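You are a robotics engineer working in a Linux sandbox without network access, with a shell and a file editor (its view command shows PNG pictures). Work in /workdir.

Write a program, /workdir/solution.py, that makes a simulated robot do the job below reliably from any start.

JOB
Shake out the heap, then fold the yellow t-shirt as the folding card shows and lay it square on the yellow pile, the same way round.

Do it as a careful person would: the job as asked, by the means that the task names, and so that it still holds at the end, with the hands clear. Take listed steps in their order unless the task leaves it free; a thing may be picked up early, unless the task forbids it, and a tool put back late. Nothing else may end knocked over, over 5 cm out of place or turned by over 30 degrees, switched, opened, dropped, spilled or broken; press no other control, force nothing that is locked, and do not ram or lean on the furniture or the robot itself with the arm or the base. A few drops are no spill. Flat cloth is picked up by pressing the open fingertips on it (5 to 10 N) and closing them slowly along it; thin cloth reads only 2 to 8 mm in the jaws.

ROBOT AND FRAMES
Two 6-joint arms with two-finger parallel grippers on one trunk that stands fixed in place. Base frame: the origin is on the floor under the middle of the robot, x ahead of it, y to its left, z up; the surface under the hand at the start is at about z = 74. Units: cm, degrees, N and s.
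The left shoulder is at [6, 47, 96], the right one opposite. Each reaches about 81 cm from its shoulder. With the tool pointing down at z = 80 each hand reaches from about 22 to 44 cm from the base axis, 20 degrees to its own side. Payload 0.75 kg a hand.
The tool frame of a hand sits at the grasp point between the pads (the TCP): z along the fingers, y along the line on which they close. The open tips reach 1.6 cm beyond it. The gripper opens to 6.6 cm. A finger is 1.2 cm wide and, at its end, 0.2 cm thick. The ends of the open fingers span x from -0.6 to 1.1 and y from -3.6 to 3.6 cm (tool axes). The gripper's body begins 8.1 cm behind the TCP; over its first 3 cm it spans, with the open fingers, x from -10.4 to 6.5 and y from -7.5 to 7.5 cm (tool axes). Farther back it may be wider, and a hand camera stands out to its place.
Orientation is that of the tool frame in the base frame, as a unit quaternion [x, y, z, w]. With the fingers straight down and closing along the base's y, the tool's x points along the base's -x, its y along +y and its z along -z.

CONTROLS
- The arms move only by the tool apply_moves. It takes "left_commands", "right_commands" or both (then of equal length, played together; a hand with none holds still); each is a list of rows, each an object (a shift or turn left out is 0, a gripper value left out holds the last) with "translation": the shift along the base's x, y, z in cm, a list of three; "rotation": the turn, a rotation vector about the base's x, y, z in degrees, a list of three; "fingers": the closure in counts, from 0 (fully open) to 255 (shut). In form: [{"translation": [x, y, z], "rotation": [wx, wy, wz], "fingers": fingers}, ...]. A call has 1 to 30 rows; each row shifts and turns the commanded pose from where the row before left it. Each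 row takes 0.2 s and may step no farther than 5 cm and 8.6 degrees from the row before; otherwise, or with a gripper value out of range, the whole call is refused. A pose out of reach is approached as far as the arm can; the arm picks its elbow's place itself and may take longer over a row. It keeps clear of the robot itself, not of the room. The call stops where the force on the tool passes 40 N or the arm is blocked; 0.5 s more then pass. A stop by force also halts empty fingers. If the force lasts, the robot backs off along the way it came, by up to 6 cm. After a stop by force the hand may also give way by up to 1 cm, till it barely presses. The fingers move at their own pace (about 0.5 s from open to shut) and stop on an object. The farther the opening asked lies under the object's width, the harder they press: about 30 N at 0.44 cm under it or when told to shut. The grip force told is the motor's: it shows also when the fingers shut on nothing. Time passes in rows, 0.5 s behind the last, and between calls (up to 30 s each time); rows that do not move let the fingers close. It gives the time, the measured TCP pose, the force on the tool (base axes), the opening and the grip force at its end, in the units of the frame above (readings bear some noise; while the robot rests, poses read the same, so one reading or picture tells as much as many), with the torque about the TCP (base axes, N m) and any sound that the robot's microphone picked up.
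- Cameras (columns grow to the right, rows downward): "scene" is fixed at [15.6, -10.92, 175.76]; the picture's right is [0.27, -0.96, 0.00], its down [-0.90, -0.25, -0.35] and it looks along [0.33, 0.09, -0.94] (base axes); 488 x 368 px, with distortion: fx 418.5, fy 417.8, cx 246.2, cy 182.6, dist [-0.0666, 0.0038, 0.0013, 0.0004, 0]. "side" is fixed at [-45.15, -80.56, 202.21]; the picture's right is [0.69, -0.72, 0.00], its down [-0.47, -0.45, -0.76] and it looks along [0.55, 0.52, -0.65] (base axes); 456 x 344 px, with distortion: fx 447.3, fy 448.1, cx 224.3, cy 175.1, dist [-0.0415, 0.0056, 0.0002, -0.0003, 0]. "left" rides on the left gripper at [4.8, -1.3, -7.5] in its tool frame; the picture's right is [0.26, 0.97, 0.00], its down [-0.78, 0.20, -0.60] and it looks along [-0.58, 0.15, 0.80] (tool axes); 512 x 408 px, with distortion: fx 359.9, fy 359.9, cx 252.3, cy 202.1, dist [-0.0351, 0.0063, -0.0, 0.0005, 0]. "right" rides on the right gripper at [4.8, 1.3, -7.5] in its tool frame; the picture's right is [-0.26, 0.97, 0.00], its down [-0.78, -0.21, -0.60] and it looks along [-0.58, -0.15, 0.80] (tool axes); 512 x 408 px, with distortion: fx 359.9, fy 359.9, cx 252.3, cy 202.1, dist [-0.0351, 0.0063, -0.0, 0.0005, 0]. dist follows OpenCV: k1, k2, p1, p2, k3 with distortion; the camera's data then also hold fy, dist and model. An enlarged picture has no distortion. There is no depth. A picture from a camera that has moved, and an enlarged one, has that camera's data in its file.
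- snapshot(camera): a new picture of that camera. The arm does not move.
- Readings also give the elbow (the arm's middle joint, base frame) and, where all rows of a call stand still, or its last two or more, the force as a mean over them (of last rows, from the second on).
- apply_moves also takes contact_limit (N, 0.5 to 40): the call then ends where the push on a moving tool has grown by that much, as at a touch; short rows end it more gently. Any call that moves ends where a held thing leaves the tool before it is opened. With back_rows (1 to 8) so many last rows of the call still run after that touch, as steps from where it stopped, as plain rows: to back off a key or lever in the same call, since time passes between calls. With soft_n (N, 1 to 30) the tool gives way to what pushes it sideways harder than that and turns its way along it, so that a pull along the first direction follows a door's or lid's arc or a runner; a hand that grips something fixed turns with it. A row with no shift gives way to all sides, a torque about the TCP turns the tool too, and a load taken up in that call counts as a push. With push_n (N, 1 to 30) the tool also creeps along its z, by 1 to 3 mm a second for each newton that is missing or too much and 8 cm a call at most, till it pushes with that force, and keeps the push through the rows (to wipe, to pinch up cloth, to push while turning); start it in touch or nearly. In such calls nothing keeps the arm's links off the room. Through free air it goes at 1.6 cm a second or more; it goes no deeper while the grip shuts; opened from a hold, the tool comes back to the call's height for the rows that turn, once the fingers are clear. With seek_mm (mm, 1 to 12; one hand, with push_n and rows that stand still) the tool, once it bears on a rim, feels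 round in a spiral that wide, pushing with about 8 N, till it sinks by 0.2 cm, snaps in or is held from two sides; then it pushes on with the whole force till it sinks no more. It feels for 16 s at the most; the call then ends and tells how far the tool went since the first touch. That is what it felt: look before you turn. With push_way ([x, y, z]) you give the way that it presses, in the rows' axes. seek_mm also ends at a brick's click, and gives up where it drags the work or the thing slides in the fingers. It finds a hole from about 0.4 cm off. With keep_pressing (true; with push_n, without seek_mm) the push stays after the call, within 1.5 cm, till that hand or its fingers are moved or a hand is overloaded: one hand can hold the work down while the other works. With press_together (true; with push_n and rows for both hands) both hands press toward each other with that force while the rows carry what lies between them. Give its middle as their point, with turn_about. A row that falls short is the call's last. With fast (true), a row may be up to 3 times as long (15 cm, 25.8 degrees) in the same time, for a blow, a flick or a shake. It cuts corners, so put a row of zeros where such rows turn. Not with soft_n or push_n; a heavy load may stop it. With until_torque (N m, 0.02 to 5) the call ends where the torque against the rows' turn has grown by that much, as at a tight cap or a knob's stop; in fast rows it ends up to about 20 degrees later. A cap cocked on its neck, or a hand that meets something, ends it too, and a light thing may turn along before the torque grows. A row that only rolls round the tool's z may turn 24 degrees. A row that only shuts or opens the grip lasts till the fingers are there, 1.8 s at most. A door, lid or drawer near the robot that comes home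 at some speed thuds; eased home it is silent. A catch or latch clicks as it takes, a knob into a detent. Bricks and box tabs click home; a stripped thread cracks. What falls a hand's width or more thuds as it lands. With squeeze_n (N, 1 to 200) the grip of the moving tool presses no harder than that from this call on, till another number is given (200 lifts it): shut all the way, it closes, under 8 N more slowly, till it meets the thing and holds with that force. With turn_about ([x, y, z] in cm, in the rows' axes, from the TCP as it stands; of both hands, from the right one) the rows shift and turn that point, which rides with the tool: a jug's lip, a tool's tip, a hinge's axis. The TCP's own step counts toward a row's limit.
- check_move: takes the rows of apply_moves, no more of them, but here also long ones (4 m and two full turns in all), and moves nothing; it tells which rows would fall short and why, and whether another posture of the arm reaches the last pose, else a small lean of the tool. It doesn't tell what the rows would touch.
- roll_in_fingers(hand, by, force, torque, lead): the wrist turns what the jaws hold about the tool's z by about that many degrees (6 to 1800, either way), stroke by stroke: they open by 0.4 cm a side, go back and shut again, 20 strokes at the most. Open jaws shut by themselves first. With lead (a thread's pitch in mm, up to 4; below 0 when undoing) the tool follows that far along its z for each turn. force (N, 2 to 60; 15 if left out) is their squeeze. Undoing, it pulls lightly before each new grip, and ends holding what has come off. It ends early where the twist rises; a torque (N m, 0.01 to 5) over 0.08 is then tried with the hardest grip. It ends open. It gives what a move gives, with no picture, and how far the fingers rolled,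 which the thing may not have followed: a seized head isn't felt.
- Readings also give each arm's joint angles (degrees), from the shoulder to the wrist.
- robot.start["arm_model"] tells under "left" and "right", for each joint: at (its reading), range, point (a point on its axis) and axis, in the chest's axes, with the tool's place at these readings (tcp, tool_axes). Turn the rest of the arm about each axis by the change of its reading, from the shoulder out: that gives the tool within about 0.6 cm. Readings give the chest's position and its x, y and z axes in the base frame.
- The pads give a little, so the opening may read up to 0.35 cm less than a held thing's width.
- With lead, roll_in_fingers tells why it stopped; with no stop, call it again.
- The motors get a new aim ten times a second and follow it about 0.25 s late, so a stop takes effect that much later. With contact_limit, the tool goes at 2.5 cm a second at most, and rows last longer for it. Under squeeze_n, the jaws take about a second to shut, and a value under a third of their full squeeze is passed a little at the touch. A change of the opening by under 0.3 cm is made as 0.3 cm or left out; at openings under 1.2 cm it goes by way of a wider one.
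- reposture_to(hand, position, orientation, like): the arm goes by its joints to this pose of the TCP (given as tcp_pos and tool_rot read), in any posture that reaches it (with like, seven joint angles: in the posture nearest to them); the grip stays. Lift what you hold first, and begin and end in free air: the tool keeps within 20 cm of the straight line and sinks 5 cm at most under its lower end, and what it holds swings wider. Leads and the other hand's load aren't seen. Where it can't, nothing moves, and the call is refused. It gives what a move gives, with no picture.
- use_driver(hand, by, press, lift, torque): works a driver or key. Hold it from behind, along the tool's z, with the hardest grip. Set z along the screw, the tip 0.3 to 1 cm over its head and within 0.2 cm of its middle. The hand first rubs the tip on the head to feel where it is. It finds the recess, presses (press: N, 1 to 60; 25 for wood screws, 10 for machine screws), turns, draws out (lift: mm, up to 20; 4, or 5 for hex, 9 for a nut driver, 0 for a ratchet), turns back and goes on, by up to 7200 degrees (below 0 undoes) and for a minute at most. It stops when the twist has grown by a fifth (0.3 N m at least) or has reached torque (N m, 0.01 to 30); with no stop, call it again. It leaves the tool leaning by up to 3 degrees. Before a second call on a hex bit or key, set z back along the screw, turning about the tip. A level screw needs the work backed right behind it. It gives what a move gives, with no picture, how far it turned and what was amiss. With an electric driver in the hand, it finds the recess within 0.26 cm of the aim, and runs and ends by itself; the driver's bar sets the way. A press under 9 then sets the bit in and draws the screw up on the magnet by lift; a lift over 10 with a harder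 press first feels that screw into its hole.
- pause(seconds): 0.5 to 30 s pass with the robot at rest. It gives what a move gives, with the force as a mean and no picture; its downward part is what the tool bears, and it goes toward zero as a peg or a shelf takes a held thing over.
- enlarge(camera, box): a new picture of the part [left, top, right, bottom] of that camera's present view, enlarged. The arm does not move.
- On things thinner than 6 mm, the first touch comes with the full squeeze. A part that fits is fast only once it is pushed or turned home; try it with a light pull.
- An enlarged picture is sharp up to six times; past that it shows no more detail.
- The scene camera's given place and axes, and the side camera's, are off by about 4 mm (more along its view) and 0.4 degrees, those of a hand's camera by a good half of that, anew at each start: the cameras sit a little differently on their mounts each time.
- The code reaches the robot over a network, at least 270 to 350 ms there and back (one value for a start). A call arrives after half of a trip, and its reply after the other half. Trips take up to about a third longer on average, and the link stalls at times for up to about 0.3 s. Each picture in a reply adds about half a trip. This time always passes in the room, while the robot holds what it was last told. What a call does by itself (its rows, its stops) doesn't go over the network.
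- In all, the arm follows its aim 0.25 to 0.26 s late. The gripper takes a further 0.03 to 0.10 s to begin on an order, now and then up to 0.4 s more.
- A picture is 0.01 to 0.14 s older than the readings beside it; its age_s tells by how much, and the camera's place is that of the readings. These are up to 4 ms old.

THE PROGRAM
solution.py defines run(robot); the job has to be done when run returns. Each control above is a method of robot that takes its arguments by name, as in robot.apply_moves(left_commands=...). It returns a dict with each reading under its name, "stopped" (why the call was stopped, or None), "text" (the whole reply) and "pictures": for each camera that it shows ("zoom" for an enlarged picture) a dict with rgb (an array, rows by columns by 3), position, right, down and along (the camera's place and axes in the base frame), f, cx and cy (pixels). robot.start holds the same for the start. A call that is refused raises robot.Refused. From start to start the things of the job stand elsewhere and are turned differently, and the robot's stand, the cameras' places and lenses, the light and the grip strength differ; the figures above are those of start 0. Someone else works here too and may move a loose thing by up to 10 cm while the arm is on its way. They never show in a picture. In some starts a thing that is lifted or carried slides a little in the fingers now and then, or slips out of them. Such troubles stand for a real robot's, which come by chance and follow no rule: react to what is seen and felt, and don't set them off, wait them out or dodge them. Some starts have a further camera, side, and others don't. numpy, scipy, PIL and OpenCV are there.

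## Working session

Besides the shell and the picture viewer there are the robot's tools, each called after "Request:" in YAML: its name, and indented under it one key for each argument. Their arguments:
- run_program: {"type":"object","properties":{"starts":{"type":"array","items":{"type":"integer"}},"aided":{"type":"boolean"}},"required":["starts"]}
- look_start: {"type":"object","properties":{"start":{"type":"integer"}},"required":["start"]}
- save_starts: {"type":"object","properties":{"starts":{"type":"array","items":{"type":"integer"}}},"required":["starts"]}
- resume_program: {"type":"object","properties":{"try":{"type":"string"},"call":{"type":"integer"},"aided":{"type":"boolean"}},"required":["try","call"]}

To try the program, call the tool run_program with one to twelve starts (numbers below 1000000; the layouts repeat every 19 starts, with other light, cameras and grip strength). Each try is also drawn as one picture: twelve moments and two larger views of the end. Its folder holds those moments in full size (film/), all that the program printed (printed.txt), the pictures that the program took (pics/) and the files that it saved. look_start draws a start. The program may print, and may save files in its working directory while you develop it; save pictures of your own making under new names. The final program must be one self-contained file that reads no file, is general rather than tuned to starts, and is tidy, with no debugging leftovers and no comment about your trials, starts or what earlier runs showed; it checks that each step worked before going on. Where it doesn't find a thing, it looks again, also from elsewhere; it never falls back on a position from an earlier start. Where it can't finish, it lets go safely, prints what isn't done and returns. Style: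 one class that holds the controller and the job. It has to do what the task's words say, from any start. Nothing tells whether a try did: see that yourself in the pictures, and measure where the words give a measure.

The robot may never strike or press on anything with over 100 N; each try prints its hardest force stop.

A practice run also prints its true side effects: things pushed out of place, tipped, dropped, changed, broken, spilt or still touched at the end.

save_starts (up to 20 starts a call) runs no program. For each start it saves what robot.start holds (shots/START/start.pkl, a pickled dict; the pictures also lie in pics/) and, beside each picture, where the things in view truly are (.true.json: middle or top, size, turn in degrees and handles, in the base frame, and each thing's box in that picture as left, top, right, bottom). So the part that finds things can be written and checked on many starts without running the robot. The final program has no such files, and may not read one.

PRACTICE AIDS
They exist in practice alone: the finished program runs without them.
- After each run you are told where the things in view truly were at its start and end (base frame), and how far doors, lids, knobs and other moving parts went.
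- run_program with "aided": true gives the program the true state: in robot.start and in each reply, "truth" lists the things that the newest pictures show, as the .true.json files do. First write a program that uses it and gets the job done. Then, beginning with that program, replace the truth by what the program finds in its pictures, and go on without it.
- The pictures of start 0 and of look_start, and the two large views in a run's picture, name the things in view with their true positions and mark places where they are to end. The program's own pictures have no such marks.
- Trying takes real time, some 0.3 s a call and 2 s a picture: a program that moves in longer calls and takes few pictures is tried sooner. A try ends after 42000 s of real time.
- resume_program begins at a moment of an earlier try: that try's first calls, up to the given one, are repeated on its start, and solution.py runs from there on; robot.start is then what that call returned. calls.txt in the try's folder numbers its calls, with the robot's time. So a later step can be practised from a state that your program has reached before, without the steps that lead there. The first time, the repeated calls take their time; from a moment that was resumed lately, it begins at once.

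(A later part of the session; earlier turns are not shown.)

```bash
cd /workdir; ls; ls dev src tmp | head -150; cat src/a_base.py
```

```text
__pycache__
dev
pics
runs
shots
solution.py
src
start0
tmp
dev:
_e.py
a_base_v2.py
b.sh
b_job_v2.py
b_job_v2b.py
b_job_v3a.py
build.sh
core0.py
core1.py
core2.py
e1.py
e10s.py
e2.py
e2s.py
e3.py
e3s.py
e4.py
e4s.py
e5.py
e5s.py
e6.py
e6s.py
e7.py
e7s.py
e8.py
e8s.py
e9s.py
geo.py
mock.py
mock2.py
mock3.py
mont.py
off.py
pinches.py
rev.py
see0.py
show.py
stereo.py
v1.py
v2.py
v3.py
wrap.py
wrap_v2.py
x.py

src:
a_base.py
b_job.py

tmp:
a.png
a.py
b.png
b.py
b_job_012.py
cal.py
d008.pkl
deck.py
diag.png
fit.py
hv.py
line.png
log.txt
m1.png
m2.png
m5.py
mock
r1.py
r2.py
r3.py
scene.png
side.png
sl.pkl
sl.py
t1.py
t2.py
t3.py
t4.py
t5.py
t6.py
tips.pkl
"""Shake out a t-shirt, fold it as the card shows and lay it square on its pile.

Lengths are in cm and angles in degrees. A hand's pose is six numbers: the place
of its fingertips, the lean of its fingers (a vector in the table's plane) and
its twist (the bearing of the side that faces away from its camera).
"""
from contextlib import suppress
from functools import partial
from itertools import islice, product
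from types import SimpleNamespace

import cv2
import numpy as np
from scipy import ndimage
from scipy.spatial import cKDTree
from scipy.spatial.transform import Rotation
from scipy.stats import siegelslopes

HANDS = ('left', 'right')
TABLE = 74.0
UP, RISE = np.eye(3)[2], np.eye(6)[2]
ROBOT_FRONT, DECK_EDGE = 19.4, (18.0, 82.0)
SHOULDER = {'left': np.array([6.0, 47.0, 96.0]), 'right': np.array([6.0, -47.0, 96.0])}
PARKED = {'left': (20, 62, 104), 'right': (20, -66, 104)}
UPPER_ARM, FOREARM, HAND, FINGERTIP = 30.6, 30.0, 21.6, 1.6
FULL_OPENING, PLAIN_SPEED = 6.6, 4.5
FINGERS_DOWN = Rotation.from_quat([0, 1, 0, 0])
LEANS = np.array(sorted(np.arange(-60, 130.5, 0.5), key=abs))

# Likely errors: five joints of each arm, then the scene camera's place and direction.
ERROR_SIZES = np.r_[np.radians([1.5, 1.0, 1.0, 3.5, 2.0] * 2), [0.4] * 3, np.radians([0.4] * 3)]

# The flat shirt, as (across, toward the collar) from the middle between its sleeve tips.
HALF_OUTLINE = np.array([(0, 10.6), (5.8, 12.5), (14.7, 8.8), (21, 5), (26, 0),
                         (21, -7.8), (17, -7), (17, -35), (0, -35)])
OUTLINE = np.vstack([HALF_OUTLINE, HALF_OUTLINE[-2:0:-1] * (-1, 1)])
SLEEVE_TIP, HEM_CORNER, MID_SHOULDER = HALF_OUTLINE[4], HALF_OUTLINE[7], np.array([12, 9.9])

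# A folded shirt, as (across, toward the collar) from its middle.
FOLDED_HALF = np.array([10.1, 12.2])
PRINT_BELOW_MIDDLE = 3.1
PILE_TOP = TABLE + 4.1

# Pictures are redrawn as top views on this grid.
PIXELS, FAR_LEFT, GRID_SHAPE = 5, np.array([90.0, 65.0]), (400, 680)


def expect(condition, complaint):
    if not condition:
        raise RuntimeError(complaint)


def norm(v):
    return np.linalg.norm(v, axis=-1)


def unit(v):
    return np.asarray(v, float) / np.maximum(norm(v), 1e-9)[..., None]


def heading(angle):
    return np.stack([np.cos(np.radians(angle)), np.sin(np.radians(angle))], -1)


def bearing(v):
    return np.degrees(np.arctan2(v[1], v[0]))


def wrap(angle, period=360):
    return (angle + period / 2) % period - period / 2


def at(point, z):
    return np.array([point[0], point[1], z], float)


def axes(angle):
    """Rows: a shirt's across and collar directions, when its collar points along angle."""
    return np.array([heading(angle + 90), heading(angle)])


def place(local, frame):
    """From a shirt's own coordinates to the table's; frame is (x, y, collar bearing)."""
    return frame[:2] + np.asarray(local) @ axes(frame[2])


def local(points, frame):
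    return (np.asarray(points)[..., :2] - frame[:2]) @ axes(frame[2]).T


# ---------------------------------------------------------------- arm geometry

def swing(lean):
    lean = np.asarray(lean, float)
    return Rotation.from_rotvec(np.stack([lean[..., 1], -lean[..., 0], 0 * lean[..., 0]], -1), degrees=True)


def lean_of(direction):
    return unit(direction[:2]) * np.degrees(np.arctan2(norm(direction[:2]), -direction[2]))


def orientation(pose):
    return swing(pose[3:5]) * Rotation.from_euler('z', pose[5], degrees=True) * FINGERS_DOWN


def outward(hand, point):
    return bearing(np.asarray(point)[:2] - SHOULDER[hand][:2])


def limbs(hand, tip, direction):
    """The wrist as seen from the shoulder, and the forearm's direction."""
    wrist = tip - HAND * direction - SHOULDER[hand]
    span = norm(wrist)
    bend = np.arccos(np.clip((FOREARM ** 2 + span ** 2 - UPPER_ARM ** 2) / (2 * FOREARM * span), -1, 1))
    pitch = (np.arctan2(wrist[..., 2], norm(wrist[..., :2])) - bend)[..., None]
    return wrist, np.concatenate([unit(wrist[..., :2]) * np.cos(pitch), np.sin(pitch)], -1)


def arm_can(hand, tip, leans, stretch=57.5):
    """For each lean: the arm reaches tip, and its wrist stays bent downward."""
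    direction = swing(leans).apply(-UP)
    wrist, forearm = limbs(hand, tip, direction)
    straight = (direction * forearm).sum(-1)
    downward = (np.cross(forearm, direction) * np.cross(UP, wrist)).sum(-1) > 0
    return ((norm(wrist) <= stretch) & (norm(wrist[..., :2]) > 14) & downward
            & (straight < np.cos(np.radians(15))) & (straight > -0.4))


def within_reach(hand, pose):
    """The nearest pose that the arm can take: leaning first, and only then falling short."""
    pose = np.array(pose, float)
    for _ in range(200):
        away = pose[:3] - SHOULDER[hand]
        leans = pose[3:5] + LEANS[:, None] * unit(away[:2])
        for stretch in (57.5, 58.2, 58.8):
            possible = arm_can(hand, pose[:3], leans, stretch)
            if possible.any():
                pose[3:5] = leans[possible.argmax()]
                return pose
        pose[:2] -= 0.25 * unit(away[:2]) * np.sign(norm(away) - 45)
    return pose


def bulk(hand, pose):
    """Balls that enclose a gripper and its forearm: their middles and radii."""
    rotation = orientation(pose)
    wrist, forearm = limbs(hand, pose[:3], rotation.apply(UP))
    gripper = pose[:3] + rotation.apply([(0, 0, -11), (0, 0, -16), (-8, 0, -11.5)])
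    middles = np.vstack([gripper, SHOULDER[hand] + wrist - np.array([[0], [8], [16]]) * forearm])
    return middles, np.array([6.3, 6.3, 3.2, 5, 4.5, 4.5])


def off_deck(pose):
    """How far a gripper stays from the deck that carries the arms."""
    parts = pose[:3] + orientation(pose).apply([(-8, 0, -11.5), (5, 0, -9.5), (0, 5, -11.2), (0, -5, -11.2), (0, 0, -18)])
    return (norm(np.maximum(parts[:, ::2] - DECK_EDGE, 0)) - (3.2, 2, 3.2, 3.2, 5)).min()


def clearance(one, other):
    return (norm(one[0][:, None] - other[0]) - one[1][:, None] - other[1]).min()


def kept_apart(poses):
    """Poses for both hands, with the grippers leaning away from each other as far as is needed."""
    poses = {hand: within_reach(hand, pose) for hand, pose in poses.items()}
    for _ in range(20):
        left, right = (bulk(hand, poses[hand]) for hand in HANDS)
        if clearance(left, right) > 1.2:
            break
        apart = unit((left[0][0] - right[0][0])[:2]) + (0, 1)
        for hand, sign in zip(HANDS, (-1, 1)):
            leaned = within_reach(hand, poses[hand] + np.r_[0, 0, 0, 2 * sign * apart, 0])
            if off_deck(leaned) > 1:
                poses[hand] = leaned
    return poses


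def resampled(route, where, marks=None):
    marks = np.linspace(0, 1, len(route)) if marks is None else marks
    return np.stack([np.interp(where, marks, column) for column in np.transpose(route)], -1)


def arc(start, end, height):
    """Poses from start to end along half an ellipse."""
    angle = np.linspace(0, np.pi, 13)[1:, None]
    return start + (end - start) * (1 - np.cos(angle)) / 2 + np.sin(angle) * height * RISE


def error_terms(hand, tip, direction, camera):
    """How errors of the arms' joints and of the camera's mount shift a hand in the picture, and turn it."""
    wrist, forearm = limbs(hand, tip, direction)
    level = unit(np.cross(UP, wrist))
    joint_axes = np.array([UP, level, level, forearm, unit(np.cross(forearm, direction))])
    pivots = SHOULDER[hand] + np.array([0 * UP, 0 * UP, wrist - FOREARM * forearm, wrist, wrist])
    own = slice(5 * HANDS.index(hand), 5 * HANDS.index(hand) + 5)
    shift, turn = np.zeros((2, 3, len(ERROR_SIZES)))
    shift[:, own], turn[:, own] = np.cross(joint_axes, tip - pivots).T, joint_axes.T
    ray = tip - camera
    shift[:, 10:] = np.hstack([np.eye(3), np.cross(np.eye(3), ray).T])
    return shift[:2] - np.outer(ray[:2] / ray[2], shift[2]), turn


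def fit_errors(terms, measured):
    """The most plausible errors that explain the measurements; stray ones count for little."""
    terms, measured = np.array(terms) * ERROR_SIZES / 0.12, np.array(measured) / 0.12
    weight = np.ones(len(measured))
    for _ in range(10):
        errors = np.linalg.solve(terms.T * weight @ terms + np.eye(len(ERROR_SIZES)), terms.T * weight @ measured)
        weight = 1 / (1 + ((terms @ errors - measured) / 2) ** 2)
    return errors * ERROR_SIZES


# ---------------------------------------------------------------- pictures

def to_cell(points):
    return ((FAR_LEFT - np.asarray(points)[..., :2]) * PIXELS)[..., ::-1]


def from_cell(cells):
    return FAR_LEFT - np.asarray(cells)[..., ::-1] / PIXELS


GRID = from_cell(np.stack(np.meshgrid(np.arange(GRID_SHAPE[1]), np.arange(GRID_SHAPE[0])), -1))


def sample(image, points):
    cells = np.moveaxis(to_cell(points)[..., ::-1], -1, 0)
    return ndimage.map_coordinates(image.astype(np.float32), cells.reshape(2, -1), order=1).reshape(cells.shape[1:])


def disc(radius):
    size = 2 * round(radius * PIXELS) + 1
    return cv2.getStructuringElement(cv2.MORPH_ELLIPSE, (size, size))


def grow(mask, radius):
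    return cv2.dilate(mask.astype(np.uint8), disc(radius)) > 0


def shrink(mask, radius):
    return cv2.erode(mask.astype(np.uint8), disc(radius)) > 0


def depth_in(mask):
    """Distance from the mask's border: positive inside it, negative outside."""
    inside, outside = (cv2.distanceTransform(m.astype(np.uint8), cv2.DIST_L2, 5) for m in (mask, ~mask))
    return (inside - outside - np.where(mask, 0.5, -0.5)) / PIXELS


def largest(mask):
    labels, count = ndimage.label(mask)
    return labels == 1 + np.bincount(labels.ravel())[1:].argmax() if count else mask


def border(mask):
    return mask & ~ndimage.binary_erosion(mask)


def normals(mask, points):
    """The ways out of a mask at points on its border."""
    down, right = np.gradient(ndimage.gaussian_filter(depth_in(mask), 0.8 * PIXELS))
    return unit(np.stack([sample(down, points), sample(right, points)], -1))


def cloth_in(view):
    return ndimage.binary_fill_holes(view.yellow | grow(view.purple, 0.6) & grow(view.yellow, 6))


def project(picture, points):
    offset = np.asarray(points, float) - picture['position']
    x, y = (offset @ picture[axis] / (offset @ picture['along']) for axis in ('right', 'down'))
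    if picture.get('dist') is not None:
        k1, k2, p1, p2, k3 = picture['dist']
        r2 = x * x + y * y
        gain = 1 + k1 * r2 + k2 * r2 ** 2 + k3 * r2 ** 3
        x, y = (x * gain + 2 * p1 * x * y + p2 * (r2 + 2 * x * x),
                y * gain + p1 * (r2 + 2 * y * y) + 2 * p2 * x * y)
    return np.stack([picture['f'] * x + picture['cx'], picture.get('fy', picture['f']) * y + picture['cy']], -1)


def wood_tint(green, tint, seen):
    """The table's tint at each brightness: it fades where sunlight nearly blinds the camera."""
    even = ndimage.maximum_filter(green, 7) - ndimage.minimum_filter(green, 7) < 0.13 * green
    plain = seen & even & (green > 60)
    counts = np.histogram2d(green[plain], tint[plain], [np.arange(0, 261, 4), np.arange(0.1, 0.581, 0.01)])[0]
    counts = ndimage.gaussian_filter(counts, (0.7, 1.2))
    first, commonest = np.unravel_index(counts.argmax(), counts.shape)
    ridge = np.zeros(len(counts))
    for levels in (range(first, len(counts)), range(first, -1, -1)):
        index = commonest
        for level in levels:
            lowest = max(index - 4, 0)
            near = counts[level, lowest:index + 4]
            if near.max() > 4:
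                index = lowest + near.argmax()
            ridge[level] = 0.105 + 0.01 * index
    return np.interp(green, np.arange(2, 260, 4), ndimage.gaussian_filter1d(ridge, 1))


def top_view(picture, z=TABLE + 0.4):
    """The picture as seen from straight above at height z, sorted by colour."""
    points = np.dstack([GRID, np.full(GRID_SHAPE, z)])
    pixels = project(picture, points).astype(np.float32)
    ahead = unit(points - picture['position']) @ picture['along'] > 0.6
    seen = ahead & ((pixels > 1) & (pixels < np.array(picture['rgb'].shape[1::-1]) - 2)).all(-1)
    rgb = cv2.remap(picture['rgb'], pixels[..., 0], pixels[..., 1], cv2.INTER_LINEAR, borderMode=cv2.BORDER_REPLICATE)
    red, green, blue = np.moveaxis(cv2.GaussianBlur(rgb.astype(np.float32), (0, 0), 0.9) + 2, -1, 0)
    tint = np.log(green / blue)
    excess = tint - wood_tint(green, tint, seen)
    white = max(np.percentile(green[seen], 99.9), 215)
    warm = seen & (red > 0.97 * green)
    yellow = warm & (green > 30) & (excess > np.clip(0.0033 * (white - green), 0.035, 0.19))
    wood = warm & ~yellow & (green > 45) & (excess > -0.13) & (tint > 0.14)
    purple = seen & (tint < -0.12) & (red > 1.1 * green)
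    return SimpleNamespace(rgb=rgb, green=green, seen=seen, yellow=yellow, wood=wood, purple=purple)


def find_fingertips(picture, tip, rotation):
    """Where an enlarged picture shows the end of the shut fingers, at the height of tip."""
    red, _, blue = np.moveaxis(cv2.GaussianBlur(picture['rgb'].astype(np.float32), (0, 0), 1.5) + 2, -1, 0)
    warmth, background = np.log(red / blue), np.percentile(red, 70)
    darkest = red <= np.percentile(red, 5)
    grey = (abs(warmth - np.median(warmth[darkest]) - 0.05) < 0.3) & (red < 0.72 * background)
    pixels = np.argwhere(largest(ndimage.binary_opening(grey, iterations=2)))[:, ::-1]
    if len(pixels) < 200:
        return None
    origin, behind, beside = project(picture, [tip, tip - rotation.apply(UP), tip + rotation.apply([1, 0, 0])])
    basis = np.array([origin - behind, beside - origin])
    along, across = np.linalg.solve(basis.T, (pixels - origin).T)
    end = np.sort(along)[-10]
    across = across[abs(along - end + 0.5) < 0.08]
    if len(across) < 5 or not 1.05 < np.ptp(across) < 2.0:
        return None
    u, v = origin + np.array([end, (across.min() + across.max()) / 2 + 0.1]) @ basis
    ray = (np.array(picture['along']) + np.array(picture['right']) * (u - picture['cx']) / picture['f']
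           + np.array(picture['down']) * (v - picture['cy']) / picture['f'])
    found = picture['position'] + ray * (tip[2] - picture['position'][2]) / ray[2]
    return found[:2] if norm(found - tip) < 4.5 else None


def find_front_edge(view):
    """The table's front edge, as its distance from the robot and the bearing of its normal.

    It is the clearest straight change of colour between the robot and the cloth.
    """
    red, green, blue = np.moveaxis(np.log(view.rgb + 4.0), -1, 0)
    cloth = largest(shrink(view.yellow, 1))
    angles, distances, along = np.arange(-54.0, 55.0), np.arange(16, 48, 0.25), np.arange(-50.0, 50.0)
    lines = np.array([distances[:, None, None] * heading(a) + along[:, None] * heading(a + 90) for a in angles])
    wood = sample(view.wood & shrink(view.seen, 1.5) & ~grow(cloth, 2), lines)[:, 8:] > 0.5
    change = 0
    for shade, step in ((green, 0.3), (red - green, 0.05), (green - blue, 0.2)):
        values = sample(shade, lines)
        change += (np.clip((values[:, 6:-2] - values[:, 2:-6]) / step, -1, 1) * wood).sum(-1) ** 2
    distances = distances[4:-4]
    possible = (distances > ROBOT_FRONT) & (distances < (GRID[cloth] @ heading(angles).T).min(0, initial=40)[:, None])
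    score = change * distances * possible * (change == ndimage.maximum_filter(change, (5, 9)))
    row, column = np.unravel_index(score.argmax(), score.shape)
    return distances[column], angles[row]


def find_folded(view, near=None):
    """The frame of the folded shirt whose print shows in a view at its height, or None."""
    cloth = ndimage.binary_fill_holes(view.yellow | view.purple)
    evidence = ndimage.gaussian_filter(cloth.astype(np.float32) - (~cloth & view.wood), 1.5)
    steps = np.linspace(-1, 1, 13)[:, None]
    sides = [(steps * (0, 8) + (9.8 * sign, 0), (sign, 0)) for sign in (1, -1)]
    sides += [(steps * (7.5, 0) + (0, 11.6 * sign - 0.3), (0, sign)) for sign in (1, -1)]
    rim, away = np.vstack([p for p, _ in sides]), np.repeat([d for _, d in sides], len(steps), 0)
    offsets = np.linspace(0.3, 2.1, 7)[:, None, None] * away
    labels, count = ndimage.label(view.purple & cloth)
    best, best_score = None, 0.45
    for label in range(1, count + 1):
        spot = GRID[labels == label]
        if not 18 < len(spot) / PIXELS ** 2 < 42 or (near is not None and norm(spot.mean(0) - near[:2]) > 20):
            continue
        frames = np.array([np.r_[spot.mean(0) + PRINT_BELOW_MIDDLE * heading(a), a] for a in np.arange(-180, 180, 0.5)])
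        contrast = sample(evidence, np.array([[place(rim - offsets, f), place(rim + offsets, f)] for f in frames]))
        score = ndimage.gaussian_filter1d((contrast[:, 0] - contrast[:, 1]).mean((1, 2)) / 2, 3, mode='wrap')
        if score.max() > best_score:
            best, best_score = frames[score.argmax()], score.max()
    return best


def register(points, outline, frame, hold_turn=0.0):
    """Fit a frame so that the points lie on the outline. Returns it and the points' distances."""
    tree, frame = cKDTree(outline), np.array(frame, float)
    for scale in np.geomspace(4, 0.7, 60):
        own = local(points, frame)
        distance, nearest = tree.query(own)
        weight = 1 / (1 + (distance / scale) ** 2)
        weight /= weight.sum()
        here, there = own - weight @ own, outline[nearest] - weight @ outline[nearest]
        turn = np.arctan2(weight @ (here[:, 0] * there[:, 1] - here[:, 1] * there[:, 0]),
                          weight @ (here * there).sum(-1) + hold_turn)
        middle = place(weight @ own, frame)
        frame[2] += np.degrees(turn)
        frame[:2] = middle - (weight @ outline[nearest]) @ axes(frame[2])
    return frame, distance


def match(view, outline, outward_ways, guess):
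    """The frame near a guess in which a view has cloth just inside an outline and table just outside it."""
    cloth, table = (ndimage.gaussian_filter(mask.astype(np.float32), 1.2) for mask in (view.yellow, view.wood))
    shifts = np.stack(np.meshgrid(np.arange(-3, 3.1, 0.3), np.arange(-7, 7.1, 0.3)), -1).reshape(-1, 2)
    best, best_score = guess, 0.25 * len(outline)
    for turn in np.arange(-8, 8.1, 2):
        frame = guess + (0, 0, turn)
        inside, outside = (place(outline + side * outward_ways, frame) + shifts[:, None] for side in (-0.5, 0.5))
        score = (sample(cloth, inside) * sample(table, outside)).sum(-1)
        if score.max() > best_score:
            best, best_score = frame + np.r_[shifts[score.argmax()], 0], score.max()
    return best


def traced(polygon, step=0.2):
    """Points all along a closed polygon."""
    return np.vstack([np.linspace(a, b, int(norm(b - a) / step) + 1, endpoint=False)
                      for a, b in zip(polygon, np.roll(polygon, -1, 0))])


def furthest(points, direction):
    """The corner of a set of points that lies furthest in a direction."""
    reach = points @ unit(direction)
    return points[reach > reach.max() - 0.25].mean(0)


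def loose_corner(shirt):
    """The far corner of the part that sticks out furthest from the body of the cloth."""
    radius = min(5.0, 0.8 * depth_in(shirt).max())
    body = largest(grow(shrink(shirt, radius), radius))
    length = -depth_in(body) * shirt
    end = GRID.reshape(-1, 2)[length.argmax()]
    part = shirt & (length > 0.4 * length.max()) & (norm(GRID - end) < 9)
    return furthest(GRID[part], unit(end - GRID[body].mean(0)) + (0.9, 0))


def half_spans(frame):
    """How far a folded shirt reaches from its middle along the table's x and y."""
    return FOLDED_HALF @ abs(axes(frame[2]))


def after_push(frame, way, length, turn):
    """Where a folded shirt gets to if it is pushed along the bearing way while it turns steadily."""
    return frame + np.r_[length * heading(way + turn / 2), turn]


def pile_distance(one, other):
    return norm(one[:2] - other[:2]) + 0.12 * abs(wrap(one[2] - other[2]))
```

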